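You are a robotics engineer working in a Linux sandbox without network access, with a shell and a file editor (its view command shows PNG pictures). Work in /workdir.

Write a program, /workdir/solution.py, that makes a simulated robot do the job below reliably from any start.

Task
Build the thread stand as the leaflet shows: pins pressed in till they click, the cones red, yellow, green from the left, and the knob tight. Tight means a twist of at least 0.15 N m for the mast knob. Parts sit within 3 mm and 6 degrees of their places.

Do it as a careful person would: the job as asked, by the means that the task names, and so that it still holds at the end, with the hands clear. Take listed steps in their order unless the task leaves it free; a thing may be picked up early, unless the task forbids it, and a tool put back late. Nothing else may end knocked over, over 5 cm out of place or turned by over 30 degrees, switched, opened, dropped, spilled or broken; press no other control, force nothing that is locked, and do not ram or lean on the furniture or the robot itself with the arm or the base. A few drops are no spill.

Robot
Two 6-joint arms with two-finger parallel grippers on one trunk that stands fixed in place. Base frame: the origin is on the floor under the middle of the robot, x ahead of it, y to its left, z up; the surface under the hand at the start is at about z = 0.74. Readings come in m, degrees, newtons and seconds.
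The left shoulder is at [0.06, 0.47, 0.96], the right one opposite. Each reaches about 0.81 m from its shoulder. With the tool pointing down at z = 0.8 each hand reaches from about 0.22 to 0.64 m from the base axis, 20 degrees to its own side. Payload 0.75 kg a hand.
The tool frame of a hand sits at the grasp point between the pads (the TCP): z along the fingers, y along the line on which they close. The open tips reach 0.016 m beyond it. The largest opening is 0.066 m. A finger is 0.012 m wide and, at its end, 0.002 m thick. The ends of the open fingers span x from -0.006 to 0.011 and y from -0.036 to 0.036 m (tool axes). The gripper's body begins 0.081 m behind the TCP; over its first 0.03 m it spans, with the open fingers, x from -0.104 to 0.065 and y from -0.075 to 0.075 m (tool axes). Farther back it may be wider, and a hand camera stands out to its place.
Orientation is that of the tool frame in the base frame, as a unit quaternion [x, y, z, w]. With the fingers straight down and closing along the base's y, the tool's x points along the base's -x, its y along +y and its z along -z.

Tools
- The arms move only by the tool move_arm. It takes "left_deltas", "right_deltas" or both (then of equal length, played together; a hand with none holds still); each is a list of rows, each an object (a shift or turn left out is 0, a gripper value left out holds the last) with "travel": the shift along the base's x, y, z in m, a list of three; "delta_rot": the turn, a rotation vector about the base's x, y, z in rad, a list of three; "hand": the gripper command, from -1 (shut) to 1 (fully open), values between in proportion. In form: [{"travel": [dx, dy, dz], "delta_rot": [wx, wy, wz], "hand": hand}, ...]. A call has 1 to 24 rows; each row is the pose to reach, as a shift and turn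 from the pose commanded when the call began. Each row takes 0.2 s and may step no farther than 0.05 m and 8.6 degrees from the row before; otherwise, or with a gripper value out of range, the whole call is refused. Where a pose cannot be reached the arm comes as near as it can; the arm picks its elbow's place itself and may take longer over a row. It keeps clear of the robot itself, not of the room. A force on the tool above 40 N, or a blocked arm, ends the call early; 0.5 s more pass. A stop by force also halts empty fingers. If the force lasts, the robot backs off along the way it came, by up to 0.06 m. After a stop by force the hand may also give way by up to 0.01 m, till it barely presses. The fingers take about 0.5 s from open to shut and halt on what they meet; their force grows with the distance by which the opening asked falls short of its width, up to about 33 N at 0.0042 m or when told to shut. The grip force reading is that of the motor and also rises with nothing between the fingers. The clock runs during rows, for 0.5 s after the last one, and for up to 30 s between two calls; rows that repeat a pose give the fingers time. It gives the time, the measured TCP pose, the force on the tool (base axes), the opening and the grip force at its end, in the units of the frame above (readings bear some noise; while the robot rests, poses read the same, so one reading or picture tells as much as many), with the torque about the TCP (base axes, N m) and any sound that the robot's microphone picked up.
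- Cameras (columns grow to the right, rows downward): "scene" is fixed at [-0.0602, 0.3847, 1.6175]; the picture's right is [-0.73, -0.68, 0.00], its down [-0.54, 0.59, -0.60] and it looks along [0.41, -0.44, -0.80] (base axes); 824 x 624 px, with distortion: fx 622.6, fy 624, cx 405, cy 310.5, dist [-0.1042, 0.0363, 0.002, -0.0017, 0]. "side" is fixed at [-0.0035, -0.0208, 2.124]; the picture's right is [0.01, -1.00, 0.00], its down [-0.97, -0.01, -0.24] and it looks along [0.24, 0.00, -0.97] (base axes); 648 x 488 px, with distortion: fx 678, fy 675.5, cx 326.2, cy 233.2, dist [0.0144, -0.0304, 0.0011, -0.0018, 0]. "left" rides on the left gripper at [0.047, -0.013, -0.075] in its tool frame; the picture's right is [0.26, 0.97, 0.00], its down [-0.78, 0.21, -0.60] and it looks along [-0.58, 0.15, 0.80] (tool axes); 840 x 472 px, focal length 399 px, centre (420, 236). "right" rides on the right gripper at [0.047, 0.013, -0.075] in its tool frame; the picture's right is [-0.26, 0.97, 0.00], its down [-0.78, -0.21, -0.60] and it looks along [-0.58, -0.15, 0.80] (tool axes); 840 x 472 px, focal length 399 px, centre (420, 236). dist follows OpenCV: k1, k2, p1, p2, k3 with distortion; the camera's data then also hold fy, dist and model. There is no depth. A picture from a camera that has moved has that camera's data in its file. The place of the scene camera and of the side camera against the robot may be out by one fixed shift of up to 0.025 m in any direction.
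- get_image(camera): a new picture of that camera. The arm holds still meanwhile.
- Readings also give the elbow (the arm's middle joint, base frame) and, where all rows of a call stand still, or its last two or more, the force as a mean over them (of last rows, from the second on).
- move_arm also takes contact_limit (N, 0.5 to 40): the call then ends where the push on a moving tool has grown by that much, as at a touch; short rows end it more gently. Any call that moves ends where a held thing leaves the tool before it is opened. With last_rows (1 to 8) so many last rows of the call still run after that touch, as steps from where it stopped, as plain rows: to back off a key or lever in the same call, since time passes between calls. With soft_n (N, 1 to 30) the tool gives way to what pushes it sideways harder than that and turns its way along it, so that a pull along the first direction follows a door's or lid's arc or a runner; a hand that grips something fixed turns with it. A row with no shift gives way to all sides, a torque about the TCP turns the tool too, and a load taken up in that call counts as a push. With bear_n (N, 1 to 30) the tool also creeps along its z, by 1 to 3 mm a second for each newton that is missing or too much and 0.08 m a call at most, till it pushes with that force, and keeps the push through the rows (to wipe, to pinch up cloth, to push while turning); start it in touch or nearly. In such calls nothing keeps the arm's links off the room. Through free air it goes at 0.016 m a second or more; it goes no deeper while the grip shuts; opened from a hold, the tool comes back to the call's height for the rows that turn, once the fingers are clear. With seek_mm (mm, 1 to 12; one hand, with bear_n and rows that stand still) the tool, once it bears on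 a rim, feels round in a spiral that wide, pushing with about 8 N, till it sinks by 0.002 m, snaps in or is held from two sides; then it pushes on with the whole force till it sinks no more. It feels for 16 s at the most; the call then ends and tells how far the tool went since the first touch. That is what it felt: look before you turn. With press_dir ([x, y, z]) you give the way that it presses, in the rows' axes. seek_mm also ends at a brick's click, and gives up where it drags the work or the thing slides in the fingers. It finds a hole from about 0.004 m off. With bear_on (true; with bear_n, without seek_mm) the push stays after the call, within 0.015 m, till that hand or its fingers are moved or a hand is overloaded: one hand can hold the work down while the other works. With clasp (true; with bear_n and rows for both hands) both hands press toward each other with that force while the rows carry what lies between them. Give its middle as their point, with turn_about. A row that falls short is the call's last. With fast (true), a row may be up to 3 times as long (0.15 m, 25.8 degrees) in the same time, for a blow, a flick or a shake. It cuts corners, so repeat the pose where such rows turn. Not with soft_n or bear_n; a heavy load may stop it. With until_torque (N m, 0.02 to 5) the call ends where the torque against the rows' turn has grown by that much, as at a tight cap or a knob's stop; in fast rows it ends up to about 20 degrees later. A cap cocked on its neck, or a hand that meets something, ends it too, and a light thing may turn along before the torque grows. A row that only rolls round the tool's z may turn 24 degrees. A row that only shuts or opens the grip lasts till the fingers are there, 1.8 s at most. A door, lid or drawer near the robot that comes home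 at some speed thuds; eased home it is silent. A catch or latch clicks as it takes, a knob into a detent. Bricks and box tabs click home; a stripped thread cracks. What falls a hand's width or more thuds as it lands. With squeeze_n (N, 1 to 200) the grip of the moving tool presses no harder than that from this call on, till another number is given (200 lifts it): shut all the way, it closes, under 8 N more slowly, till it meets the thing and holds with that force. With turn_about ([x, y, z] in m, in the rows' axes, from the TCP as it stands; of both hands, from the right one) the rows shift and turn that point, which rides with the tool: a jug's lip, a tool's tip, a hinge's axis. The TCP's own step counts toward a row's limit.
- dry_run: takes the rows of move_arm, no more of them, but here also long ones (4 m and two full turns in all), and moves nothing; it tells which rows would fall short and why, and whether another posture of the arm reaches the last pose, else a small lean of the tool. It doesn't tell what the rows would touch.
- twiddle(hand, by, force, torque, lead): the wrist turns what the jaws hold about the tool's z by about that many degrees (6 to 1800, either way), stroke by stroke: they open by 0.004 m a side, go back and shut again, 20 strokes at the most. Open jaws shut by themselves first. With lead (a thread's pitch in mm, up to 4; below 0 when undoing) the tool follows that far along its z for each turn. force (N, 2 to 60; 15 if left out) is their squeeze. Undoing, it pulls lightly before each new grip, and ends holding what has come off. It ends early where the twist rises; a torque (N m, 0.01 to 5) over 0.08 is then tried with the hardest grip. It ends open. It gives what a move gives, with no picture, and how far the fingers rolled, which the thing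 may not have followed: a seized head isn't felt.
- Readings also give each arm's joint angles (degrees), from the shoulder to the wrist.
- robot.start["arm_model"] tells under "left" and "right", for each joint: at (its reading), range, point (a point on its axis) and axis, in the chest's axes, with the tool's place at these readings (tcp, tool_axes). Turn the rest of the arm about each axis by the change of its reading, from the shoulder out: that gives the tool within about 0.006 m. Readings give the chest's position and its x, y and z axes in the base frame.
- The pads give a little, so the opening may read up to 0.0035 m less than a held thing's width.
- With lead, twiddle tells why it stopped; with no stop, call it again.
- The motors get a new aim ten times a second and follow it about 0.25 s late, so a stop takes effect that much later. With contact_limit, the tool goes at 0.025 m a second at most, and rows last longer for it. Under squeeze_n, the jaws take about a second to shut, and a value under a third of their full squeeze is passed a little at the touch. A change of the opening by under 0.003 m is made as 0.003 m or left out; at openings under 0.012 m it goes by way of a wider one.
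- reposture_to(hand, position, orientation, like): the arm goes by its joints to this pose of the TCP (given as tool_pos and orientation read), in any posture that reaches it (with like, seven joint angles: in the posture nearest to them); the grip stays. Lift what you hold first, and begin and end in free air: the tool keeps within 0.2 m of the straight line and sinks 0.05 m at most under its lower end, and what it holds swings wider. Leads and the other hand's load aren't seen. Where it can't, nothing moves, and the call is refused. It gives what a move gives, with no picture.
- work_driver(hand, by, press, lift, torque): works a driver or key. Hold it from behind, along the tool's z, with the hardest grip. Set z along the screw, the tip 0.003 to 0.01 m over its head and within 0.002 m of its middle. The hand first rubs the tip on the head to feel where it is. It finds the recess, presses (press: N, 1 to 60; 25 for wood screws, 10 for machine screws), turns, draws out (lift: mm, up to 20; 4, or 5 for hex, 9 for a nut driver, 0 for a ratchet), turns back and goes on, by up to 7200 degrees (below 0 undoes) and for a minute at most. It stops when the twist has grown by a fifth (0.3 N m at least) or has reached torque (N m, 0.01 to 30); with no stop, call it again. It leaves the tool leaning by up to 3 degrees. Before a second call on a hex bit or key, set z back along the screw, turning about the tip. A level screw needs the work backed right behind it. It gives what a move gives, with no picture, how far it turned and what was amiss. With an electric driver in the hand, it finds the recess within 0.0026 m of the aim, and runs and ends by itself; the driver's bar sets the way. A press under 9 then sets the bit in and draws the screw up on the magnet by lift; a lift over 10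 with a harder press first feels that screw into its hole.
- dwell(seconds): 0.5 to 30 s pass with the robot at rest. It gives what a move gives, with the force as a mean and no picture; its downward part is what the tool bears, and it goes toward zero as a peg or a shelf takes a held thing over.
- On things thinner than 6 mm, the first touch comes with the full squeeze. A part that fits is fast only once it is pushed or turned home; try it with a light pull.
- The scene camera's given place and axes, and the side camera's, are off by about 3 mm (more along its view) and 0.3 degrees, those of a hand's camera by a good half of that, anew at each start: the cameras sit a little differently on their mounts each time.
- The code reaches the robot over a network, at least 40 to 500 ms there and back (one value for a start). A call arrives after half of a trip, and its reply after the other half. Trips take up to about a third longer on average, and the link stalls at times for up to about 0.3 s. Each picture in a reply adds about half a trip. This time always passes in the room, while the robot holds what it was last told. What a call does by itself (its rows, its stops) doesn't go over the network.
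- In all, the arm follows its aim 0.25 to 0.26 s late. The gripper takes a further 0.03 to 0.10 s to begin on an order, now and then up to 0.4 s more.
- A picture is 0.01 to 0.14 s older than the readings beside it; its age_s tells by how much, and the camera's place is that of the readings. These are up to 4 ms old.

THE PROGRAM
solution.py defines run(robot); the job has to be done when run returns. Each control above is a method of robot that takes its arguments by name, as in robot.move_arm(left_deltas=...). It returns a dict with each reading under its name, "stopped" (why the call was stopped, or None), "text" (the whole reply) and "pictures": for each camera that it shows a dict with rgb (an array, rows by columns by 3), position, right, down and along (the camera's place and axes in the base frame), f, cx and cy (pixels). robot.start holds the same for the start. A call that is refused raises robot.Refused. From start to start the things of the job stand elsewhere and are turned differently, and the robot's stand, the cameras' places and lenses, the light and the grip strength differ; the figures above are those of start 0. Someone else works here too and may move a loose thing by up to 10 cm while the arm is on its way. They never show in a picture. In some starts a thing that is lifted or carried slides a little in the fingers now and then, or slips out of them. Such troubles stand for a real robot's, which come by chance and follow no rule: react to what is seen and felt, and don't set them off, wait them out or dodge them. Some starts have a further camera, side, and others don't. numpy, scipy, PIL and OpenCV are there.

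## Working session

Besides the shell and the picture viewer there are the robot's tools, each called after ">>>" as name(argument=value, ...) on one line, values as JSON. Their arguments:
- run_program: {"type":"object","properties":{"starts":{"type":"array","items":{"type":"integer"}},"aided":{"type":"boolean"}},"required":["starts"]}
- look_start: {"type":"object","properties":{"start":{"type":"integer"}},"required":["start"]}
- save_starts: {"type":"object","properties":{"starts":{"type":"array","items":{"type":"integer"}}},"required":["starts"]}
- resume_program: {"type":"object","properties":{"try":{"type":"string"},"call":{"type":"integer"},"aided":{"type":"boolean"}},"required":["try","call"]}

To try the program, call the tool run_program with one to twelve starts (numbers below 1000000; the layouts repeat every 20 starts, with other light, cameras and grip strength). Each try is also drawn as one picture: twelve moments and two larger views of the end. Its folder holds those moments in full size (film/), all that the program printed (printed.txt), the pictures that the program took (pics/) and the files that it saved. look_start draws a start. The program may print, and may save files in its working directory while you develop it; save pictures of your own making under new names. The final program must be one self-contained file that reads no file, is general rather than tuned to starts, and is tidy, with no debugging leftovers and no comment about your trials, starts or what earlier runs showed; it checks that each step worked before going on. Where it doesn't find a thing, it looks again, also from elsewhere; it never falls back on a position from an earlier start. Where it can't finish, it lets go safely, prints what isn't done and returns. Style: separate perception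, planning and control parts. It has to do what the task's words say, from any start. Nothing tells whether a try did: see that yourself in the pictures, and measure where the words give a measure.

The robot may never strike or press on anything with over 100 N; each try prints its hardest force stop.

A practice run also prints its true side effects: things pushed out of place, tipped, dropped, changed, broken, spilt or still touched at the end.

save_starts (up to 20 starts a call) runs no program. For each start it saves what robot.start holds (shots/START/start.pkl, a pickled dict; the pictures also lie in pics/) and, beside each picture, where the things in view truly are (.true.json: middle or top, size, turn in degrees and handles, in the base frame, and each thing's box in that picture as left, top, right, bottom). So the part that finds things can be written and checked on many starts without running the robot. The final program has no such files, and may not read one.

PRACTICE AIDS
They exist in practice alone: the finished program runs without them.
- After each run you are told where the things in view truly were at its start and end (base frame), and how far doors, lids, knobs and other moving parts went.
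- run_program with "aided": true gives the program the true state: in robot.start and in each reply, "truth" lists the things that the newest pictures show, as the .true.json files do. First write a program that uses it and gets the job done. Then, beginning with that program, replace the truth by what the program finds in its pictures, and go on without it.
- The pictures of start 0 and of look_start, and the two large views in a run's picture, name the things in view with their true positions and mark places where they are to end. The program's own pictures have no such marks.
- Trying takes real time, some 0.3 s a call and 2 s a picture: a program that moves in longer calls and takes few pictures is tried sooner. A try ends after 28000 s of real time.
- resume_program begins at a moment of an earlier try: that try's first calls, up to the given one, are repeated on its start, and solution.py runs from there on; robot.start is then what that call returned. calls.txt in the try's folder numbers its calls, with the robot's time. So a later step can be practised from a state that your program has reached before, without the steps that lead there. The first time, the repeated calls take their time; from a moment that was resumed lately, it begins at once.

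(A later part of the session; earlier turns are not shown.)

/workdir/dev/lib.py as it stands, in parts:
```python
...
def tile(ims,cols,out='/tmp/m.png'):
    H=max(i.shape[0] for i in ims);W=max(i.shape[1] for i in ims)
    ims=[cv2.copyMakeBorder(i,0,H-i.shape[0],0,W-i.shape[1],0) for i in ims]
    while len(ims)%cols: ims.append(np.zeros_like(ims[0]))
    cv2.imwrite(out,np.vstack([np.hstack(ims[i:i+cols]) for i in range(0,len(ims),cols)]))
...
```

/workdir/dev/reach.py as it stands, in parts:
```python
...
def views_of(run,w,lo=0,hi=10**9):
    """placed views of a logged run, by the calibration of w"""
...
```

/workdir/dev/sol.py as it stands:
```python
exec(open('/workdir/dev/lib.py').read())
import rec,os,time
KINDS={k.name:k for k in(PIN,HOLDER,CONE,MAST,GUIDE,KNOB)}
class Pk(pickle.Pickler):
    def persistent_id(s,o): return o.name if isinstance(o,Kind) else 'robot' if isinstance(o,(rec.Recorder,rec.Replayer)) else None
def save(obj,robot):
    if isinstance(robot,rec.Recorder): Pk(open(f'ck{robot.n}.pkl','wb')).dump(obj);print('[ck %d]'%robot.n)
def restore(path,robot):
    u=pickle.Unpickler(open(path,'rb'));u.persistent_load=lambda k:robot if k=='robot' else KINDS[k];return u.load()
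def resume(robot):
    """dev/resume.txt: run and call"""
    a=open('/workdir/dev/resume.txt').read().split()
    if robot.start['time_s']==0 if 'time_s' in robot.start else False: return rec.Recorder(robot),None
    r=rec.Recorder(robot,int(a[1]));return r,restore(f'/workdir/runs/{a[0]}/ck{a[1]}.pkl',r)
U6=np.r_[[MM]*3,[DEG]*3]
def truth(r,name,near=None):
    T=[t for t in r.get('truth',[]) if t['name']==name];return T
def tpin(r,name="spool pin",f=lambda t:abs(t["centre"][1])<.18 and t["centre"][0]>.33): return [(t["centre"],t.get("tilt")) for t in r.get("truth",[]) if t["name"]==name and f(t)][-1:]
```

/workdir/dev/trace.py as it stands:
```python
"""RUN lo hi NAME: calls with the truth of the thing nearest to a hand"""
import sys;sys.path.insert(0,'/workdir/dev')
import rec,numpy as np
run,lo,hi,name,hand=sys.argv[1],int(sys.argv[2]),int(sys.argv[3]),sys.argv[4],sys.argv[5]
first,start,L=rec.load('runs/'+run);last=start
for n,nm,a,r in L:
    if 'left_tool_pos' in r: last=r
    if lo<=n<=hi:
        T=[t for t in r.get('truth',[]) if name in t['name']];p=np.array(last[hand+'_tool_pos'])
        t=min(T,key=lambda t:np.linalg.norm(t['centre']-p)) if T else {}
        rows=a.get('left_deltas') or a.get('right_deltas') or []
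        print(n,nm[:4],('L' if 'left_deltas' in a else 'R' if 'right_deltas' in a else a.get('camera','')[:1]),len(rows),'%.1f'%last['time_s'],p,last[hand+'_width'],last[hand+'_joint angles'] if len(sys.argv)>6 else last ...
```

>>> run_program(starts=[8,9,12,15,16,17], aided=true)

```text
start 8: the program ran to its end; ended at 1744 s after 984 calls; force stops 0; side effects: none; picture: runs/036_start8/film.png
truly, at the start (base frame, m): cone holder middle [0.337, -0.144, 0.764], turned -117.0 degrees; serger cone middle [0.441, 0.237, 0.801], turned 26.0 degrees; cone holder middle [0.345, -0.24, 0.764], turned -90.0 degrees; serger cone middle [0.529, 0.316, 0.801], turned 30.0 degrees; cone holder middle [0.345, -0.31, 0.764], turned -90.0 degrees; serger cone middle [0.328, 0.252, 0.801], turned -148.0 degrees; square mast middle [0.43, -0.238, 0.766], turned 2.0 degrees; thread guide middle [0.509, -0.235, 0.763], turned 90.0 degrees; spool pin middle [0.27, -0.17, 0.795], turned -90.0 degrees; spool pin middle [0.27, -0.23, 0.795], turned -90.0 degrees; spool pin middle [0.27, -0.29, 0.795], turned -90.0 degrees; mast knob middle [0.332, 0.338, 0.757], turned -138.0 degrees; stand base middle [0.372, 0.03, 0.772], turned -90.0 degrees; cone stand board middle [0.38, 0.03, 0.751], turned -90.0 degrees; thread stand leaflet middle [0.625, 0.03, 0.883], turned -90.0 degrees
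truly, at the end (base frame, m): cone holder middle [0.352, 0.031, 0.78], turned -120.0 degrees; serger cone middle [0.352, 0.116, 0.817], turned -8.0 degrees; cone holder middle [0.353, 0.115, 0.78], turned 166.0 degrees; serger cone middle [0.352, 0.031, 0.817], turned 1.0 degrees; cone holder middle [0.352, -0.054, 0.78], turned -73.0 degrees; serger cone middle [0.352, -0.053, 0.817], turned -103.0 degrees; square mast middle [0.415, 0.03, 0.868], turned 0.0 degrees; thread guide middle [0.386, 0.031, 0.954], turned -91.0 degrees; spool pin middle [0.352, 0.115, 0.798], turned -152.0 degrees; spool pin middle [0.352, -0.055, 0.798], turned -64.0 degrees; spool pin middle [0.352, 0.03, 0.798], turned -133.0 degrees; mast knob middle [0.415, 0.03, 0.967], turned 79.0 degrees; orange t-shirt middle [0.371, 0.576, 0.777], its own corners (two of the hem, then the upper outer ends) [[0.375, 0.497, 0.746], [0.367, 0.569, 0.746], [0.469, 0.625, 0.746], [0.294, 0.521, 0.746]], the middle of its top edge [0.394, 0.66, 0.75], 20% lying open; dryer basket middle [0.38, 0.573, 0.785], turned 0.0 degrees
Setback: the pin is not where it should be
The thread stand is built.

start 9: the program ran to its end; ended at 1837 s after 1086 calls; force stops 0; side effects: none; picture: runs/036_start9/film.png
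truly, at the start (base frame, m): cone holder middle [0.414, -0.111, 0.764], turned 36.0 degrees; serger cone middle [0.484, 0.286, 0.801], turned 85.0 degrees; cone holder middle [0.389, -0.198, 0.764], turned -70.0 degrees; serger cone middle [0.52, 0.39, 0.801], turned -90.0 degrees; cone holder middle [0.395, -0.26, 0.764], turned -90.0 degrees; serger cone middle [0.327, 0.273, 0.801], turned -14.0 degrees; square mast middle [0.48, -0.188, 0.766], turned 1.0 degrees; thread guide middle [0.559, -0.185, 0.763], turned 90.0 degrees; spool pin middle [0.32, -0.12, 0.795], turned -90.0 degrees; spool pin middle [0.32, -0.18, 0.795], turned -90.0 degrees; spool pin middle [0.32, -0.24, 0.795], turned -90.0 degrees; mast knob middle [0.437, 0.406, 0.757], turned -86.0 degrees; stand base middle [0.422, 0.08, 0.772], turned -90.0 degrees; cone stand board middle [0.43, 0.08, 0.751], turned -90.0 degrees; thread stand leaflet middle [0.675, 0.08, 0.883], turned -90.0 degrees
truly, at the end (base frame, m): cone holder middle [0.402, 0.081, 0.78], turned 105.0 degrees; serger cone middle [0.403, 0.164, 0.817], turned 70.0 degrees; cone holder middle [0.403, 0.164, 0.78], turned -73.0 degrees; serger cone middle [0.402, 0.081, 0.817], turned -119.0 degrees; cone holder middle [0.403, -0.005, 0.78], turned 15.0 degrees; serger cone middle [0.402, -0.004, 0.817], turned 32.0 degrees; square mast middle [0.465, 0.08, 0.868], turned 90.0 degrees; thread guide middle [0.436, 0.08, 0.954], turned -90.0 degrees; spool pin middle [0.402, 0.165, 0.798], turned -121.0 degrees; spool pin middle [0.402, 0.08, 0.798], turned -133.0 degrees; spool pin middle [0.402, -0.005, 0.798], turned -121.0 degrees; mast knob middle [0.465, 0.08, 0.967], turned 93.0 degrees; orange t-shirt middle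 [0.421, 0.626, 0.777], its own corners (two of the hem, then the upper outer ends) [[0.425, 0.547, 0.746], [0.417, 0.619, 0.746], [0.519, 0.675, 0.746], [0.344, 0.571, 0.746]], the middle of its top edge [0.444, 0.71, 0.75], 20% lying open; dryer basket middle [0.43, 0.623, 0.785], turned 0.0 degrees
Setback: the knob has stopped short of the guide
Setback: the knob is not where it should be
The thread stand is built.

start 12: the program ran to its end; ended at 537 s after 154 calls; force stops 0; side effects: none; picture: runs/036_start12/film.png
truly, at the start (base frame, m): cone holder middle [0.343, -0.15, 0.764], turned -176.0 degrees; serger cone middle [0.365, 0.309, 0.801], turned -59.0 degrees; cone holder middle [0.345, -0.24, 0.764], turned -90.0 degrees; serger cone middle [0.47, 0.34, 0.801], turned -90.0 degrees; cone holder middle [0.345, -0.31, 0.764], turned -90.0 degrees; serger cone middle [0.269, 0.242, 0.801], turned -108.0 degrees; square mast middle [0.43, -0.238, 0.766], turned -2.0 degrees; thread guide middle [0.509, -0.235, 0.763], turned 90.0 degrees; spool pin middle [0.27, -0.17, 0.795], turned -90.0 degrees; spool pin middle [0.27, -0.23, 0.795], turned -90.0 degrees; spool pin middle [0.27, -0.29, 0.795], turned -90.0 degrees; mast knob middle [0.28, 0.34, 0.757], turned -90.0 degrees; stand base middle [0.372, 0.03, 0.772], turned -90.0 degrees; cone stand board middle [0.38, 0.03, 0.751], turned -90.0 degrees; thread stand leaflet middle [0.625, 0.03, 0.883], turned -90.0 degrees
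truly, at the end (base frame, m): cone holder middle [0.343, -0.15, 0.764], turned -176.0 degrees; serger cone middle [0.365, 0.309, 0.801], turned -59.0 degrees; cone holder middle [0.345, -0.24, 0.764], turned -90.0 degrees; serger cone middle [0.47, 0.34, 0.801], turned -90.0 degrees; cone holder middle [0.345, -0.31, 0.764], turned -90.0 degrees; serger cone middle [0.269, 0.242, 0.801], turned -108.0 degrees; square mast middle [0.43, -0.238, 0.766], turned -5.0 degrees; thread guide middle [0.509, -0.235, 0.763], turned 90.0 degrees; spool pin middle [0.352, 0.115, 0.798], turned -152.0 degrees; spool pin middle [0.27, -0.23, 0.795], turned -90.0 degrees; spool pin middle [0.27, -0.29, 0.795], turned -90.0 degrees; mast knob middle [0.28, 0.34, 0.757], turned -90.0 degrees; orange t-shirt middle [0.371, 0.576, 0.777], its own corners (two of the hem, then the upper outer ends) [[0.375, 0.497, 0.746], [0.367, 0.569, 0.746], [0.469, 0.625, 0.746], [0.294, 0.521, 0.746]], the middle of its top edge [0.394, 0.66, 0.75], 20% lying open; dryer basket middle [0.38, 0.573, 0.785], turned 0.0 degrees
Setback: no hand can bring the pin to its place
Setback: no hand can bring the pin to its place
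Setback: no hand can bring the pin to its place
Setback: no hand can bring the pin to its place
Setback: no hand can bring the pin to its place
Setback: no hand can bring the pin to its place
Setback: no hand can bring the pin to its place
Setback: no hand can bring the pin to its place
Not finished, as the pin could not be fitted. Not fitted: red cone, yellow cone, green cone, thread guide, mast, holder, holder, holder, knob, pin, pin.

start 15: the program ran to its end; ended at 1090 s after 574 calls; force stops 0; side effects: none; picture: runs/036_start15/film.png
truly, at the start (base frame, m): cone holder middle [0.366, -0.111, 0.764], turned 75.0 degrees; serger cone middle [0.376, 0.278, 0.801], turned 180.0 degrees; cone holder middle [0.317, -0.19, 0.764], turned 170.0 degrees; serger cone middle [0.465, 0.344, 0.801], turned 57.0 degrees; cone holder middle [0.367, -0.261, 0.764], turned -139.0 degrees; serger cone middle [0.288, 0.27, 0.801], turned 100.0 degrees; square mast middle [0.43, -0.188, 0.766], turned 3.0 degrees; thread guide middle [0.509, -0.185, 0.763], turned 90.0 degrees; spool pin middle [0.27, -0.12, 0.795], turned -90.0 degrees; spool pin middle [0.27, -0.18, 0.795], turned -90.0 degrees; spool pin middle [0.27, -0.24, 0.795], turned -90.0 degrees; mast knob middle [0.273, 0.41, 0.757], turned 30.0 degrees; stand base middle [0.372, 0.08, 0.772], turned -90.0 degrees; cone stand board middle [0.38, 0.08, 0.751], turned -90.0 degrees; thread stand leaflet middle [0.625, 0.08, 0.883], turned -90.0 degrees
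truly, at the end (base frame, m): cone holder middle [0.353, 0.164, 0.78], turned 91.0 degrees; serger cone middle [0.376, 0.278, 0.801], turned 180.0 degrees; cone holder middle [0.309, -0.201, 0.77], turned 159.0 degrees; serger cone middle [0.465, 0.344, 0.801], turned 57.0 degrees; cone holder middle [0.352, 0.081, 0.78], turned -35.0 degrees; serger cone middle [0.288, 0.27, 0.801], turned 100.0 degrees; square mast middle [0.43, -0.188, 0.766], turned -11.0 degrees; thread guide middle [0.509, -0.185, 0.763], turned 90.0 degrees; spool pin middle [0.353, 0.164, 0.798], turned -14.0 degrees; spool pin middle [0.352, 0.081, 0.798], turned -31.0 degrees; spool pin middle [0.352, -0.005, 0.798], turned -79.0 degrees; mast knob middle [0.273, 0.41, 0.757], turned 30.0 degrees; orange t-shirt middle [0.371, 0.626, 0.777], its own corners (two of the hem, then the upper outer ends) [[0.375, 0.547, 0.746], [0.367, 0.619, 0.746], [0.469, 0.675, 0.746], [0.294, 0.571, 0.746]], the middle of its top edge [0.394, 0.71, 0.75], 20% lying open; dryer basket middle [0.38, 0.623, 0.785], turned 0.0 degrees
Setback: injected drop
Setback: injected drop
Setback: the fingers closed to 0 mm on the holder
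Setback: no hand can bring the holder to its place
Setback: no hand can bring the holder to its place
Setback: no hand can bring the holder to its place
Setback: no hand can bring the holder to its place
Setback: no hand can bring the holder to its place
Setback: no hand can bring the holder to its place
Setback: no hand can bring the holder to its place
Setback: no hand can bring the holder to its place
Not finished, as the holder could not be fitted. Not fitted: red cone, yellow cone, green cone, thread guide, mast, holder, knob.

start 16: the program ran to its end; ended at 812 s after 296 calls; force stops 0; side effects: none; picture: runs/036_start16/film.png
truly, at the start (base frame, m): cone holder middle [0.345, -0.17, 0.764], turned -90.0 degrees; serger cone middle [0.385, 0.284, 0.801], turned 106.0 degrees; cone holder middle [0.345, -0.24, 0.764], turned -90.0 degrees; serger cone middle [0.491, 0.325, 0.801], turned 87.0 degrees; cone holder middle [0.345, -0.31, 0.764], turned -90.0 degrees; serger cone middle [0.282, 0.223, 0.801], turned 33.0 degrees; square mast middle [0.43, -0.238, 0.766], turned 0.0 degrees; thread guide middle [0.509, -0.235, 0.763], turned 90.0 degrees; spool pin middle [0.27, -0.17, 0.795], turned -90.0 degrees; spool pin middle [0.27, -0.23, 0.795], turned -90.0 degrees; spool pin middle [0.27, -0.29, 0.795], turned -90.0 degrees; mast knob middle [0.307, 0.351, 0.757], turned -79.0 degrees; stand base middle [0.372, 0.03, 0.772], turned -90.0 degrees; cone stand board middle [0.38, 0.03, 0.751], turned -90.0 degrees; thread stand leaflet middle [0.625, 0.03, 0.883], turned -90.0 degrees
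truly, at the end (base frame, m): cone holder middle [0.345, -0.17, 0.764], turned -90.0 degrees; serger cone middle [0.385, 0.284, 0.801], turned 106.0 degrees; cone holder middle [0.346, -0.24, 0.764], turned -89.0 degrees; serger cone middle [0.491, 0.325, 0.801], turned 87.0 degrees; cone holder middle [0.345, -0.31, 0.764], turned -90.0 degrees; serger cone middle [0.282, 0.223, 0.801], turned 33.0 degrees; square mast middle [0.43, -0.238, 0.766], turned -8.0 degrees; thread guide middle [0.509, -0.235, 0.763], turned 90.0 degrees; spool pin middle [0.352, 0.115, 0.798], turned -28.0 degrees; spool pin middle [0.352, 0.03, 0.797], turned -73.0 degrees; spool pin middle [0.309, -0.279, 0.755], turned 161.0 degrees; mast knob middle [0.307, 0.351, 0.757], turned -79.0 degrees; orange t-shirt middle [0.371, 0.576, 0.777], its own corners (two of the hem, then the upper outer ends) [[0.375, 0.497, 0.746], [0.367, 0.569, 0.746], [0.469, 0.625, 0.746], [0.294, 0.521, 0.746]], the middle of its top edge [0.394, 0.66, 0.75], 20% lying open; dryer basket middle [0.38, 0.573, 0.785], turned 0.0 degrees
Setback: injected drop
Setback: no hand can bring the pin to its place
Setback: no hand can bring the pin to its place
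Setback: no hand can bring the pin to its place
Setback: no hand can bring the pin to its place
Setback: no hand can bring the pin to its place
Setback: no hand can bring the pin to its place
Setback: no hand can bring the pin to its place
Not finished, as the pin could not be fitted. Not fitted: red cone, yellow cone, green cone, thread guide, mast, holder, holder, holder, knob, pin.

start 17: the program ran to its end; ended at 1850 s after 1065 calls; force stops 0; side effects: none; picture: runs/036_start17/film.png
truly, at the start (base frame, m): cone holder middle [0.377, -0.163, 0.764], turned -4.0 degrees; serger cone middle [0.38, 0.25, 0.801], turned -90.0 degrees; cone holder middle [0.324, -0.247, 0.764], turned -54.0 degrees; serger cone middle [0.465, 0.301, 0.801], turned 140.0 degrees; cone holder middle [0.348, -0.338, 0.764], turned 93.0 degrees; serger cone middle [0.29, 0.25, 0.801], turned -90.0 degrees; square mast middle [0.43, -0.238, 0.766], turned 2.0 degrees; thread guide middle [0.509, -0.235, 0.763], turned 90.0 degrees; spool pin middle [0.27, -0.17, 0.795], turned -90.0 degrees; spool pin middle [0.27, -0.23, 0.795], turned -90.0 degrees; spool pin middle [0.27, -0.29, 0.795], turned -90.0 degrees; mast knob middle [0.35, 0.32, 0.757], turned -91.0 degrees; stand base middle [0.372, 0.03, 0.772], turned -90.0 degrees; cone stand board middle [0.38, 0.03, 0.751], turned -90.0 degrees; thread stand leaflet middle [0.625, 0.03, 0.883], turned -90.0 degrees
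truly, at the end (base frame, m): cone holder middle [0.353, -0.055, 0.78], turned 15.0 degrees; serger cone middle [0.352, 0.115, 0.817], turned -104.0 degrees; cone holder middle [0.353, 0.114, 0.78], turned 1.0 degrees; serger cone middle [0.352, 0.031, 0.817], turned 95.0 degrees; cone holder middle [0.352, 0.031, 0.78], turned 18.0 degrees; serger cone middle [0.352, -0.056, 0.817], turned -103.0 degrees; square mast middle [0.415, 0.03, 0.868], turned -1.0 degrees; thread guide middle [0.386, 0.03, 0.954], turned -90.0 degrees; spool pin middle [0.352, 0.115, 0.798], turned -133.0 degrees; spool pin middle [0.352, 0.03, 0.798], turned -76.0 degrees; spool pin middle [0.352, -0.055, 0.798], turned -76.0 degrees; mast knob middle [0.415, 0.03, 0.967], turned 127.0 degrees; orange t-shirt middle [0.371, 0.576, 0.777], its own corners (two of the hem, then the upper outer ends) [[0.375, 0.497, 0.746], [0.367, 0.569, 0.746], [0.469, 0.625, 0.746], [0.294, 0.521, 0.746]], the middle of its top edge [0.394, 0.66, 0.75], 20% lying open; dryer basket middle [0.38, 0.573, 0.785], turned 0.0 degrees
Setback: injected drop
Setback: injected drop
Setback: injected drop
The thread stand is built.
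```

```bash
cd /workdir; for s in 8 9 12 15 16 17; do echo "== $s"; grep -v "lower\|press \|stroke\|peck\|width\|  sight\|seated\|STEP" runs/036_start$s/dbg.txt | uniq | cut -c1-210 | grep -v "^  fetch.* 0\.[0-9]* 0\.[0-9]* \[" | head -40; done
```

```text
== 8
   identify red cone [(0.92, 0)]
   identify yellow cone [(0.93, 0)]
   identify green cone [(0.95, 0)]
   identify thread guide [(0.9, 0)]
   identify mast [(0.8, 90)]
   identify holder [(0.89, 0)]
   identify holder [(0.84, 0)]
   identify holder [(0.87, 0)]
   identify knob [(0.85, 0)]
   identify pin [(0.88, 0)]
   identify pin [(0.82, 0)]
   identify pin [(0.51, 0), (0.4, 0), (0.27, 0), (0.0, 0), (0.26, 0), (0.37, 90), (0.47, 90), (0.33, 90), (0.43, 90), (0.34, 90), (0.45, 0), (0.36, 0), (0.18, 0), (0.26, 0), (0.0, 0), (0.57, 2), (0.5, 89), (0.5
  fetch pin right 1.39 0.77 [ 44.23  14.86 121.21  29.97  43.15 -97.53] [64.78 56.93 43.21 -4.13 57.79  7.46] 
   press_on left [52.28 30.19 85.3  -2.92 65.9   4.64]
   press_on left [57.94 44.17 60.7  -2.9  76.56  4.63]
  SETBACK 190 the pin is not where it should be
   identify pin [(0.4, 3), (0.0, 0), (0.91, 0)]
   found pin 0.91 [-101.97 -260.29    3.29] 0.13381520876328132 s010
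   press_on right [55.79 40.07 67.19 -2.29 75.63  2.74]
  fetch thread guide right 1.28 0.92 [ 39.91  52.8   63.48 -19.34  78.82 -42.51] [ 48.88  38.1   53.26  12.92  72.32 138.18] 
   arc 80.0 -59.99999999999999 7.725308215029925
== 9
   identify red cone [(0.94, 0)]
   identify yellow cone [(0.95, 0)]
   identify green cone [(0.88, 0)]
   identify thread guide [(0.91, 0)]
   identify mast [(0.86, 90)]
   identify holder [(0.87, 0)]
   identify holder [(0.83, 0)]
   identify holder [(0.79, 0)]
   identify knob [(0.78, 0)]
   identify pin [(0.85, 0)]
   identify pin [(0.83, 0)]
   identify pin [(0.88, 0)]
   press_on left [42.94 30.08 85.13 -1.82 66.61  2.06]
   press_on left [49.83 41.49 64.65 -1.8  75.66  2.1 ]
   press_on right [53.21 45.49 57.06  2.48 67.93  0.97]
  fetch holder right 1.12 0.77 [ 52.58  38.    92.69 -26.77  41.22  83.89] [57.64 57.   51.12  2.35 49.02 -1.66] 
  fetch thread guide right 4.66 0.0 [ 28.65  49.38  66.94   2.6   62.41 120.39] [ 39.58  39.78  88.33   2.53  50.37 -48.79] ('relay', array([   4., -260.,    0.]), array([0., 0., 1.]))
  fetch thread guide right 3.96 3.39 [ 16.6   36.65 113.58  79.26  42.09  42.87] [ 42.6   44.43  50.    38.88  56.71 121.9 ] 
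   arc 75.0 -75.0 8.395664054217988
  SETBACK 984 the knob has stopped short of the guide
   arc 80.0 -70.0 1.838337138416829
  SETBACK 1018 the knob is not where it should be
   identify knob [(0.61, 1), (0.24, 0), (0.09, 0), (0.15, 0), (0.1, 0), (0.2, 0), (0.14, 180), (0.14, 180), (0.11, 180), (0.1, 180), (0.13, 180), (0.25, 90), (0.38, 90), (0.37, 90), (0.36, 90), (0.34, 90), (0.5
   found knob 0.61 [ 40.41   2.44 209.78] 1.3176269575442658 s064
   arc 80.0 -55.0 0.3689279103379073
== 12
   identify red cone [(0.9, 0)]
   identify yellow cone [(0.94, 0)]
   identify green cone [(0.9, 0)]
   identify thread guide [(0.88, 1)]
   identify mast [(0.83, 90)]
   identify holder [(0.91, 0)]
   identify holder [(0.88, 0)]
   identify knob [(0.84, 0)]
   identify pin [(0.89, 0)]
   identify pin [(0.34, 0), (0.37, 0), (0.32, 0), (0.37, 0), (0.18, 0), (0.51, 90), (0.19, 90), (0.49, 90), (0.5, 90), (0.45, 90), (0.37, 0), (0.33, 0), (0.41, 0), (0.41, 0), (0.33, 0), (0.57, 89), (0.6, 85), (
   identify pin [(0.34, 0), (0.32, 0), (0.37, 0), (0.5, 90), (0.19, 90), (0.55, 90), (0.5, 90), (0.38, 90), (0.37, 0), (0.33, 0), (0.41, 0), (0.41, 0), (0.29, 0), (0.51, 80), (0.55, 82)]
  fetch pin right 1.06 0.77 [  43.01   13.63  122.99   34.56   41.03 -100.22] [63.75 54.84 46.93  0.08 54.5   5.49] 
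   press_on left [48.97 31.18 83.14  2.42 71.06  0.03]
  SETBACK 120 no hand can bring the pin to its place
  SETBACK 124 no hand can bring the pin to its place
  SETBACK 128 no hand can bring the pin to its place
  SETBACK 132 no hand can bring the pin to its place
  SETBACK 136 no hand can bring the pin to its place
  SETBACK 140 no hand can bring the pin to its place
  SETBACK 144 no hand can bring the pin to its place
  SETBACK 148 no hand can bring the pin to its place
== 15
   identify red cone [(0.94, 0)]
   identify yellow cone [(0.96, 0)]
   identify green cone [(0.91, 0)]
   identify thread guide [(0.88, 0)]
   identify mast [(0.85, 90)]
   identify holder [(0.83, 0)]
   identify holder [(0.9, 0)]
   identify holder [(0.84, 0)]
   identify knob [(0.88, 0)]
   identify pin [(0.78, 0)]
   identify pin [(0.88, 0)]
   identify pin [(0.0, 0), (0.36, 0), (0.33, 0), (0.8, 0)]
  FAULT 61 []
  SETBACK 61 injected drop
   identify pin [(0.86, 0)]
   found pin 0.86 [-102.46 -200.45    3.03] 0.3121451994863757 s002
   press_on left [44.59 24.68 94.24  2.73 64.48 -4.07]
   press_on left [51.93 35.07 75.94  2.73 72.39 -3.98]
   press_on right [58.59 45.14 58.09 -2.16 73.62 -2.53]
  FAULT 321 ['snap']
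  SETBACK 321 injected drop
   identify holder [(0.29, 52), (0.27, 0), (0.31, 0), (0.26, 0), (0.27, 0), (0.33, 0), (0.43, 96), (0.27, 96), (0.22, 96), (0.41, 96), (0.32, 96), (0.48, 180), (0.28, 180), (0.41, 180), (0.31, 180), (0.36, 180)
   found holder 0.54 [ -57.55 -270.78   28.21] 174.0622246840983 s016
  SETBACK 396 the fingers closed to 0 mm on the holder
   gone? holder 68 141
   identify holder [(0.14, 4), (0.88, 0)]
   found holder 0.88 [-114.44    0.96   -0.14] 0.16589381341985351 s021
  SETBACK 539 no hand can bring the holder to its place
  SETBACK 543 no hand can bring the holder to its place
  SETBACK 547 no hand can bring the holder to its place
  SETBACK 551 no hand can bring the holder to its place
  SETBACK 555 no hand can bring the holder to its place
  SETBACK 559 no hand can bring the holder to its place
  SETBACK 563 no hand can bring the holder to its place
  SETBACK 567 no hand can bring the holder to its place
== 16
   identify red cone [(0.94, 0)]
   identify yellow cone [(0.96, 0)]
   identify green cone [(0.92, 0)]
   identify thread guide [(0.89, 0)]
   identify mast [(0.83, 90)]
   identify holder [(0.88, 0)]
   identify holder [(0.89, 0)]
   identify holder [(0.87, 0)]
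   identify knob [(0.89, 0)]
   identify pin [(0.85, 0)]
   identify pin [(0.83, 0)]
   identify pin [(0.88, 0)]
  fetch pin right 1.31 0.77 [ 65.06  13.04 124.33 -32.31  39.19  89.85] [63.23 56.72 43.91 -0.43 58.52  2.78] 
   press_on left [50.05 29.61 85.64  2.57 66.45 -2.76]
   press_on left [55.89 43.   61.74  2.58 76.9  -2.65]
  FAULT 210 ['snap']
  SETBACK 210 injected drop
   identify pin [(0.26, 20), (0.0, 0), (0.0, 0), (0.0, 0), (0.0, 0), (0.0, 0), (0.0, 90), (0.0, 90), (0.0, 90), (0.0, 90), (0.0, 90), (0.0, 0), (0.0, 0), (0.0, 0), (0.12, 0), (0.17, 0), (0.17, 13), (0.18, 3), (
   identify pin [(0.33, 16), (0.22, 0), (0.0, 0), (0.0, 0), (0.11, 0), (0.0, 0), (0.0, 90), (0.32, 90), (0.32, 90), (0.0, 90), (0.35, 90), (0.19, 0), (0.0, 0), (0.0, 0), (0.0, 0), (0.0, 0), (0.36, 92), (0.38, 1
   found pin 0.52 [-176.13 -438.88   -2.98] 88.2230317721885 s010
  SETBACK 267 no hand can bring the pin to its place
  SETBACK 271 no hand can bring the pin to its place
  SETBACK 275 no hand can bring the pin to its place
  SETBACK 279 no hand can bring the pin to its place
  SETBACK 283 no hand can bring the pin to its place
  SETBACK 287 no hand can bring the pin to its place
  SETBACK 291 no hand can bring the pin to its place
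== 17
   identify red cone [(0.94, 0)]
   identify yellow cone [(0.94, 0)]
   identify green cone [(0.93, 0)]
   identify thread guide [(0.88, 1)]
   identify mast [(0.82, 90)]
   identify holder [(0.85, 0)]
   identify holder [(0.89, 0)]
   identify holder [(0.83, 0)]
   identify knob [(0.77, 0)]
   identify pin [(0.82, 0)]
   identify pin [(0.83, 0)]
   identify pin [(0.79, 0)]
  fetch pin right 1.52 1.44 [  38.47   13.46  127.23   50.19   40.36 -105.67] [62.77 50.87 57.64 -1.28 44.87  4.54] 
   press_on left [50.25 30.83 83.92 -0.5  69.32 -1.97]
   press_on left [56.19 44.78 58.69 -0.46 80.62 -1.91]
   press_on right [53.56 41.32 65.13  0.95 79.9   0.3 ]
  FAULT 362 ['snap', 'thud']
  SETBACK 362 injected drop
   identify holder [(0.31, 1), (0.89, 0)]
   found holder 0.89 [   5.07 -193.42    0.35] 0.27984248656291916 s021
  FAULT 671 ['snap', 'thud']
  SETBACK 671 injected drop
   identify green cone [(0.38, 2), (0.3, 0), (0.27, 0), (0.28, 0), (0.28, 0), (0.26, 0), (0.67, 96), (0.88, 95)]
   found green cone 0.88 [-109.81  215.01   28.99] 95.44100712345276 s039
  fetch green cone left 3.17 2.31 [  20.99   49.3    88.33   28.63   94.96 -158.84] [ 73.12  51.28  60.01 -41.95  63.98 -91.23] 
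  fetch thread guide right 1.49 0.92 [ 37.93  54.56  60.07 -16.33  83.74 -46.3 ] [ 46.65  39.82  50.34  16.68  77.32 134.68] 
  FAULT 879 ['thud', 'thud']
  SETBACK 879 injected drop
   identify knob [(0.82, 1), (0.79, 0), (0.16, 0), (0.22, 0), (0.21, 0), (0.22, 0), (0.35, 180), (0.19, 180), (0.23, 180), (0.33, 180), (0.41, 90), (0.41, 90), (0.51, 90), (0.5, 90), (0.49, 90), (0.63, 86), (0.
   found knob 0.82 [-19.83 288.41  -0.63] 0.8065229545439937 s052
  fetch knob left 1.13 0.77 [ 39.99  24.   123.23 -32.91  42.5  123.83] [ 49.46  28.65  66.91   4.49  64.2  -15.51] 
   arc 70.0 -80.0 8.418286254989027
```

```bash
cd /workdir; cat > dev/sv.py <<'E'
"""survey views of a run"""
import sys;sys.path.insert(0,'/workdir/dev')
from reach import *
def cks(run): return sorted(int(os.path.basename(f)[2:-4]) for f in glob.glob(f'runs/{run}/ck*.pkl'))
def world(run,n):
    c=[k for k in cks(run) if k<=n] or cks(run)[:1];return restore(f'runs/{run}/ck{c[-1]}.pkl',None)
if __name__=='__main__':
    run,lo,hi=sys.argv[1],int(sys.argv[2]),int(sys.argv[3]);w=world(run,hi);V=views_of(run,w,lo,hi)
    if len(sys.argv)>4: V=[v for v in V if v.name==sys.argv[4]]
    print([(v.n,v.name) for v in V]);tile([up(np.uint8(v.rgb[:,:,::-1])) for v in V[-4:]],2)
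E
python3 dev/sv.py 036_start12 28 46 right; cp /tmp/m.png /tmp/m1.png; python3 dev/sv.py 036_start16 211 240 right
```

```text
[(37, 'right'), (39, 'right'), (41, 'right'), (43, 'right'), (46, 'right')]
[(231, 'right'), (233, 'right'), (235, 'right'), (237, 'right'), (239, 'right')]
```

View /tmp/m1.png

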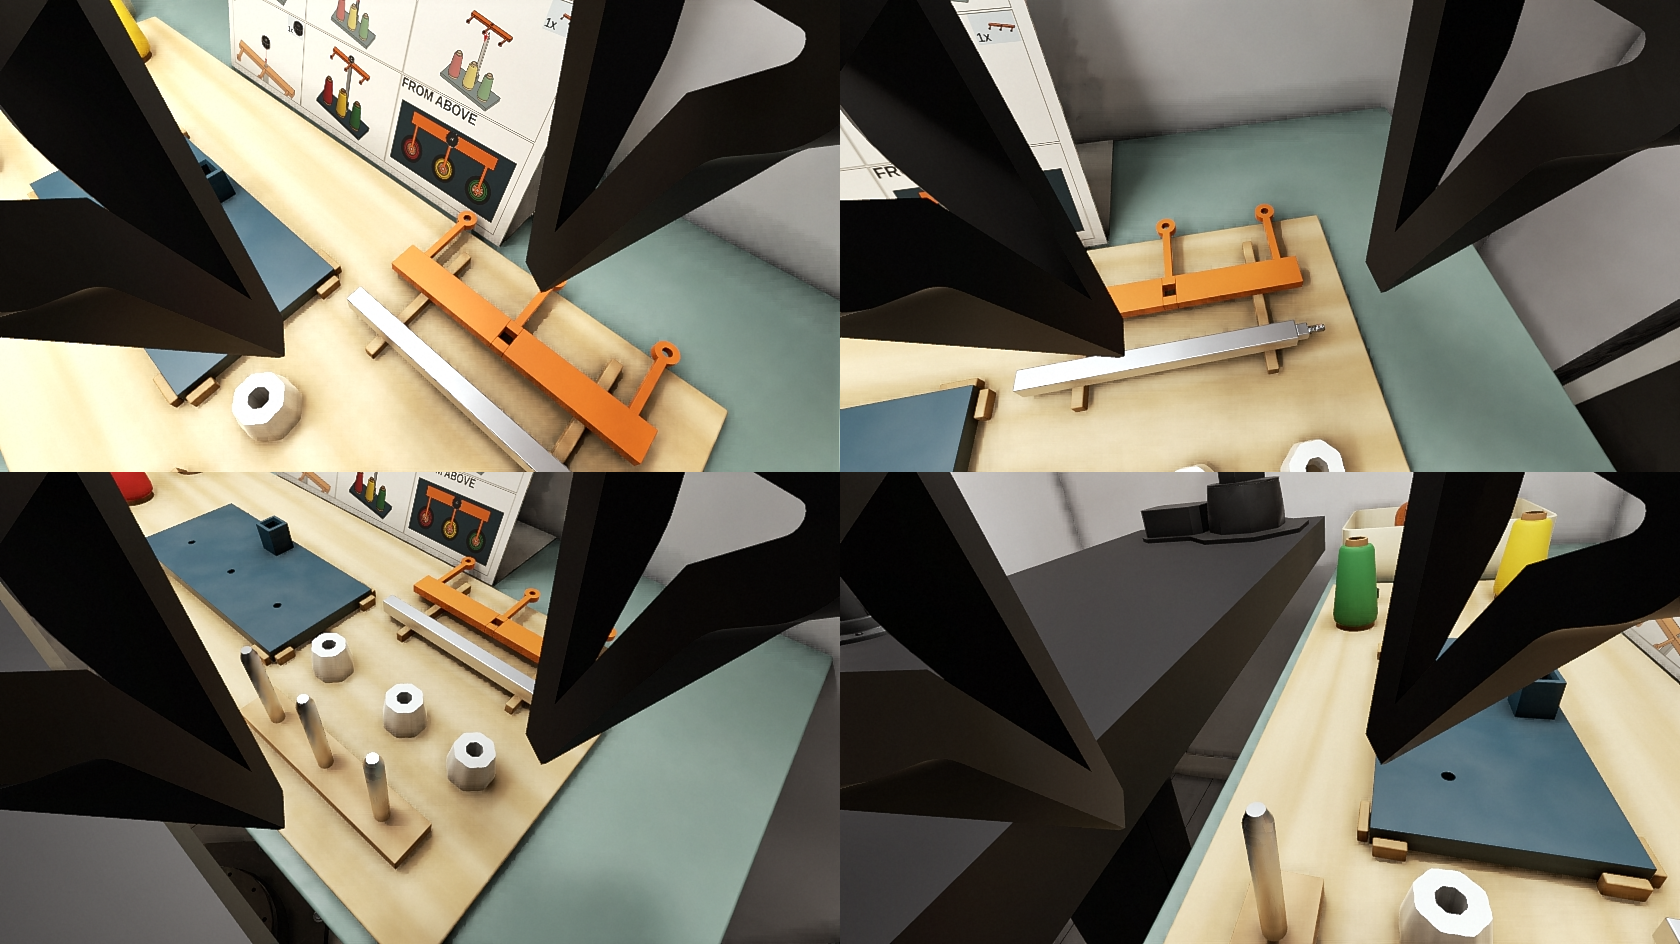

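View /tmp/m.png

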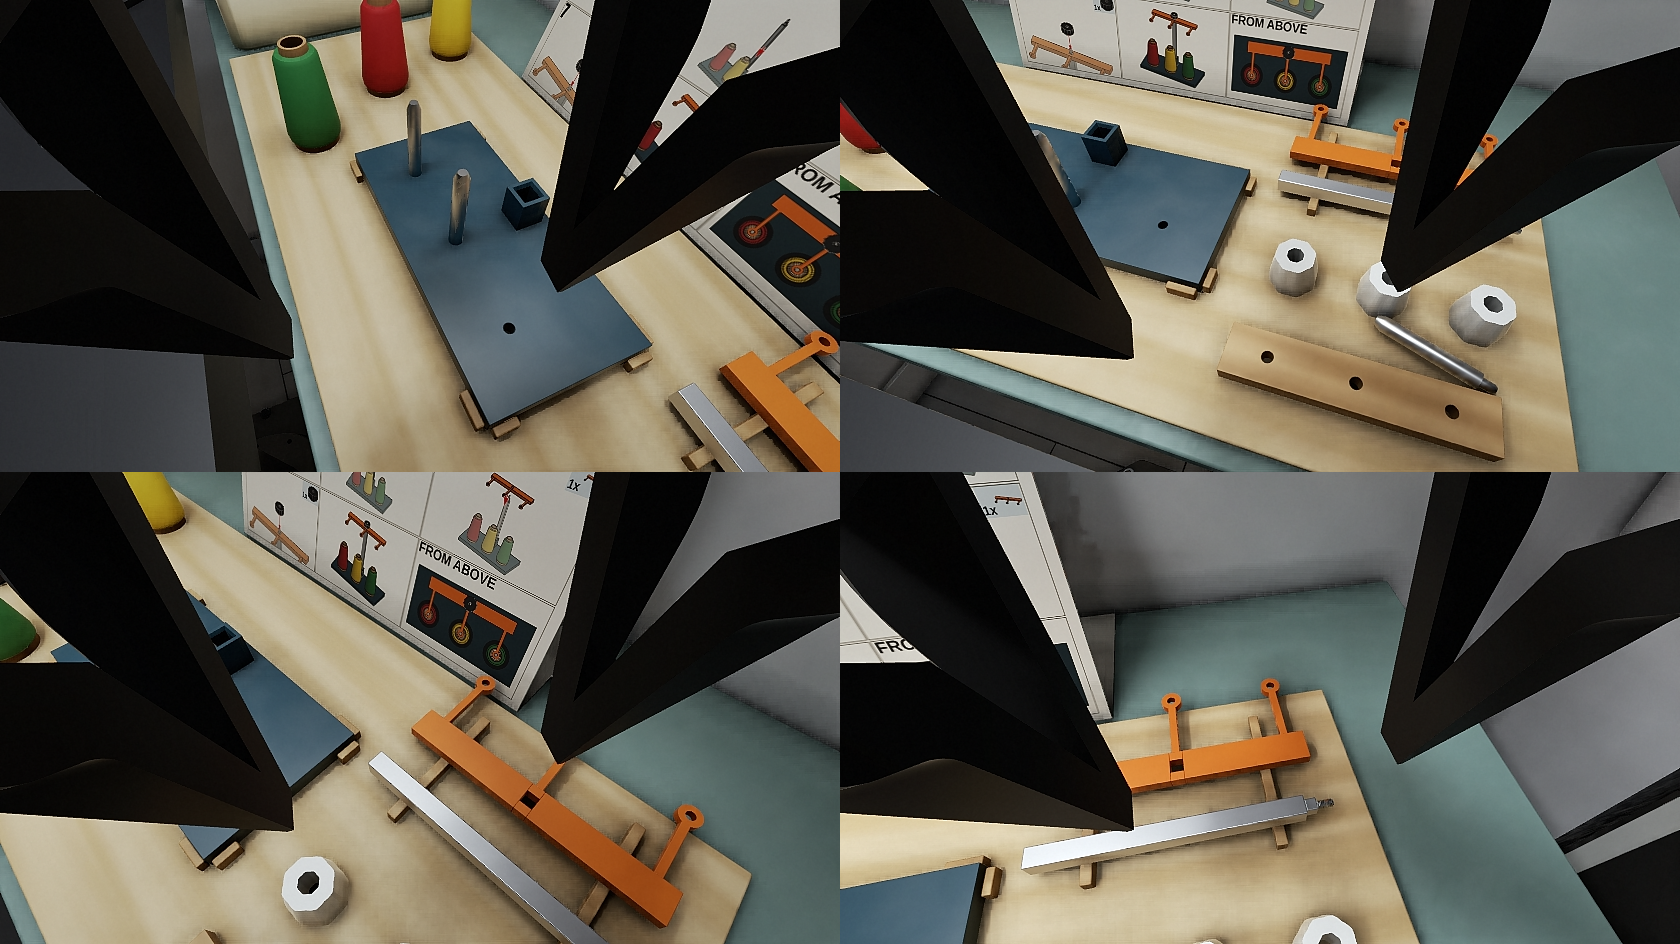

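```bash
cd /workdir; grep -A200 "STEP 11" runs/036_start9/dbg.txt | grep -v "lower\|stroke 0" | cut -c1-200; grep -A40 "FAULT 321" runs/036_start15/dbg.txt | grep -v "lower" | cut -c1-250 | head -20; python3 dev/trace.py 036_start15 318 323 holder right | cut -c1-200; cd runs/036_start9; python3 - <<'E'
import sys;sys.path.insert(0,'/workdir/dev')
from sol import *
import re
L=[l for l in open('dbg.txt').read().split('STEP 11')[1].split('\n') if 'sight knob' in l]
ims=[cv2.imread(re.findall(r's\d\d\d',l)[-1]+'.jpg') for l in L[2:7]]
ims=[cv2.resize(i,None,fx=.7,fy=.7) for i in ims]
tile(ims,2)
E
```

```text
STEP 11 knob 842 1295.8
  fetch knob left 0.74 0.36 [ 18.04  29.1  110.66 -21.83  45.47 124.14] [ 43.19  32.52  58.84   3.07  73.3  -16.69] 
   sight knob 0.58 59 [-0.22 -0.16  0.07 -0.03  0.01  0.  ] [0] s050
   width 0.0287 hold err [-0.1  -0.25  0.6  -0.21  0.07 -0.3 ]
   sight knob 0.58 100 [-0.78  0.8   0.35 -0.15  0.06 -0.  ] [0, 0, 0] s051
   sight mast 0.77 99 [-0.18  0.23 -0.   -0.13  0.08  1.09] [0, 0, 0] s052
    peck [0. 0. 0.] [-0.   -0.33 15.65] 2.3
   sight knob 0.75 130 [ 0.23 -0.67 -0.09 -0.25 -0.6   0.  ] [1, 0] s053
   seated [ 0.24 -0.65  7.51 -0.25 -0.6   0.  ]
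   sight knob 0.62 59 [-0.47  0.38  0.99  0.49 -0.34  0.01] [0] s054
   width 0.0281 hold err [ 0.61  0.39 -0.47  0.15 -0.1  -0.06]
   arc 75.0 -75.0 8.395664054217988
    stroke 1 2.1 [-0.34, -0.14, -0.08] [0.15 1.61 3.24] ([0.464, 0.082, 0.968], 1, 115.0) ([0.435, 0.083, 0.955], 1, -91.0)
    stroke 2 2.1 [-0.18, -0.14, -0.09] [0.29 0.2  2.69] ([0.465, 0.081, 0.967], 0, 112.0) ([0.436, 0.083, 0.954], 0, -93.0)
   sight thread guide 0.62 68 [-0.78 -1.54 -0.05  0.28  1.13 -1.36] [0, 0] s055
   sight mast 0.31 14 [-0.11 -0.06 -0.    0.56 -0.56  0.22] [0, 0] s056
   sight thread guide 0.76 82 [-3.84  1.7  -0.6  -0.08 -1.66  2.14] [0, 0] s057
   sight knob 0.51 59 [-2.93 -1.76 -1.14  0.16 -1.09  0.  ] [0, 0] s058
   seated [-2.93 -1.76 -1.14  0.16 -1.09  0.  ] -0.2573113642520287
  SETBACK 984 the knob has stopped short of the guide
   seated [-2.93 -1.76 -1.14  0.16 -1.09  0.  ]
   sight knob 0.61 59 [-1.88  1.31  3.09 -0.18 -0.66 -0.  ] [0] s059
   width 0.0267 hold err [-0.54 -0.4  -2.03 -0.02 -0.5   0.19]
   arc 80.0 -70.0 1.838337138416829
    stroke 1 1.8 [0.34, 0.42, -0.01] [ 1.23 -0.38  1.83] ([0.467, 0.08, 0.967], 1, 96.0) ([0.438, 0.081, 0.955], 1, -92.0)
    stroke 2 1.8 [0.04, 0.24, 0.06] [ 3.1   1.95 -0.05] ([0.464, 0.081, 0.967], 1, 96.0) ([0.435, 0.082, 0.954], 1, -93.0)
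   sight thread guide 0.51 55 [ 2.23 -1.61  1.71  1.78  1.98 -1.78] [0, 0] s060
   sight mast 0.38 17 [-0.4  -0.52 -0.01  0.86 -0.61 -0.05] [0, 0] s061
   sight thread guide 0.77 82 [-3.53  1.26 -1.31 -1.55 -2.3   2.47] [0, 0] s062
   sight knob 0.28 59 [-0.66 -0.31  0.68 -0.08 -0.25  0.  ] [0, 0] s063
  SETBACK 1018 the knob is not where it should be
   identify knob [(0.61, 1), (0.24, 0), (0.09, 0), (0.15, 0), (0.1, 0), (0.2, 0), (0.14, 180), (0.14, 180), (0.11, 180), (0.1, 180), (0.13, 180), (0.25, 90), (0.38, 90), (0.37, 90), (0.36, 90), (0.34,
   found knob 0.61 [ 40.41   2.44 209.78] 1.3176269575442658 s064
   seated [-2.66  1.77  1.09 -0.08 -1.38  0.  ]
   sight knob 0.59 59 [-3.12 -2.78 -0.5   1.06  0.13  0.02] [1] s065
   width 0.027 hold err [ 0.86 -0.74  0.15  0.08 -0.34  0.24]
   arc 80.0 -55.0 0.3689279103379073
    stroke 1 0.4 [0.27, 0.48, -0.05] [ 1.67 -1.57  0.45] ([0.467, 0.079, 0.967], 1, 92.0) ([0.438, 0.079, 0.955], 1, -90.0)
    stroke 2 0.4 [-0.15, -0.01, -0.04] [2.6  2.09 0.26] ([0.462, 0.081, 0.967], 1, 91.0) ([0.433, 0.082, 0.954], 1, -92.0)
   sight thread guide 0.62 79 [ 3.37  1.07 -1.55 -2.92  0.27 -3.01] [0, 0] s066
   sight mast 0.45 10 [ 0.21  0.06 -0.    0.09  0.15  0.13] [1, 0] s067
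   sight thread guide 0.81 81 [ 2.57 -0.82  0.61  2.07  1.07  2.7 ] [1, 0] s068
   sight knob 0.65 59 [-0.49 -0.32  0.46  0.07 -0.19 -0.  ] [1, 0] s069
   seated [-0.49 -0.32  0.46  0.07 -0.19 -0.  ] 0.1752430212887252
  FAULT 321 ['snap']
  SETBACK 321 injected drop
   identify holder [(0.29, 52), (0.27, 0), (0.31, 0), (0.26, 0), (0.27, 0), (0.33, 0), (0.43, 96), (0.27, 96), (0.22, 96), (0.41, 96), (0.32, 96), (0.48, 180), (0.28, 180), (0.41, 180), (0.31, 180), (0.36, 180), (0.53, 175), (0.52, 101), (0.54, 174)]
   found holder 0.54 [ -57.55 -270.78   28.21] 174.0622246840983 s016
  fetch holder right 0.65 0.0 [50.25 39.05 87.63 -2.22 53.22 15.59] [65.59 43.84 78.17 -2.14 57.79 17.33] ('relay', array([-100.,  -96.,    0.]), array([0., 0., 1.]))
   sight holder 0.7 69 [-0.31  0.08 -0.15  0.26  0.21 -0.24] [0] s017
   width 0.0356 hold err [ 1.46 -0.69 -0.26 -0.47  0.09  0.37]
   sight holder 0.83 115 [ 0.13 -0.04 -0.24 -0.59  0.4  -0.76] [1, 1, 0] s018
   sight holder 0.8 107 [-0.1   0.14 -0.3  -0.65  0.08 -0.01] [1, 1] s019
  fetch holder left 0.01 0.0 [65.13 48.22 68.81  3.42 62.76 17.14] [ 44.85  29.2  102.73   3.73  47.15  -3.37] 
   sight holder 0.73 62 [ 0.24  0.02 -0.23 -0.02  0.08 -0.69] [1] s020
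   width 0.0 hold err [-0.3  -0.55 -1.09  0.51 -0.85  0.12]
  SETBACK 396 the fingers closed to 0 mm on the holder
   gone? holder 68 141
   identify holder [(0.14, 4), (0.88, 0)]
   found holder 0.88 [-114.44    0.96   -0.14] 0.16589381341985351 s021
  fetch holder left 0.19 0.1 [ 65.4   32.03 101.25  -8.07  44.84  73.75] [ 47.58  26.57 108.17  -5.83  39.32  51.55] 
   sight holder 0.76 67 [-0.06 -0.09 -0.29  0.06  0.26 -0.25] [1] s022
   width 0.0368 hold err [ 0.38 -0.62 -0.12  0.35  0.06 -0.26]
   sight holder 0.8 125 [ 0.22 -0.24 -2.81 -0.05  0.79  0.31] [1, 1, 1] s023
318 move R 8 494.5 [ 0.3222 -0.1865  0.8643] 0.0356 [0.7, 0.1, -6.0] [0.318, -0.189, 0.852] 0 170.0  
319 move R 12 497.5 [ 0.3293 -0.181   0.8546] 0.0356 [-10.8, -9.8, 2.9] [0.319, -0.189, 0.852] 54 155.0  
320 move R 2 498.6 [ 0.3296 -0.1812  0.8539] 0.0656 [-9.7, -10.5, 2.2] [0.318, -0.189, 0.774] 55 150.0  
321 move R 2 500.0 [ 0.3296 -0.1812  0.854 ] 0.0 [-2.9, -3.2, 1.7] [0.318, -0.189, 0.774] 55 150.0  
322 move L 2 500.9 [ 0.3296 -0.1812  0.854 ] 0.0 [-2.5, -2.5, 1.8] [0.318, -0.189, 0.774] 55 150.0  
323 move L 2 501.9 [ 0.3297 -0.1812  0.8539] 0.0 [-2.2, -2.8, 1.4] [0.318, -0.189, 0.774] 55 150.0  
```

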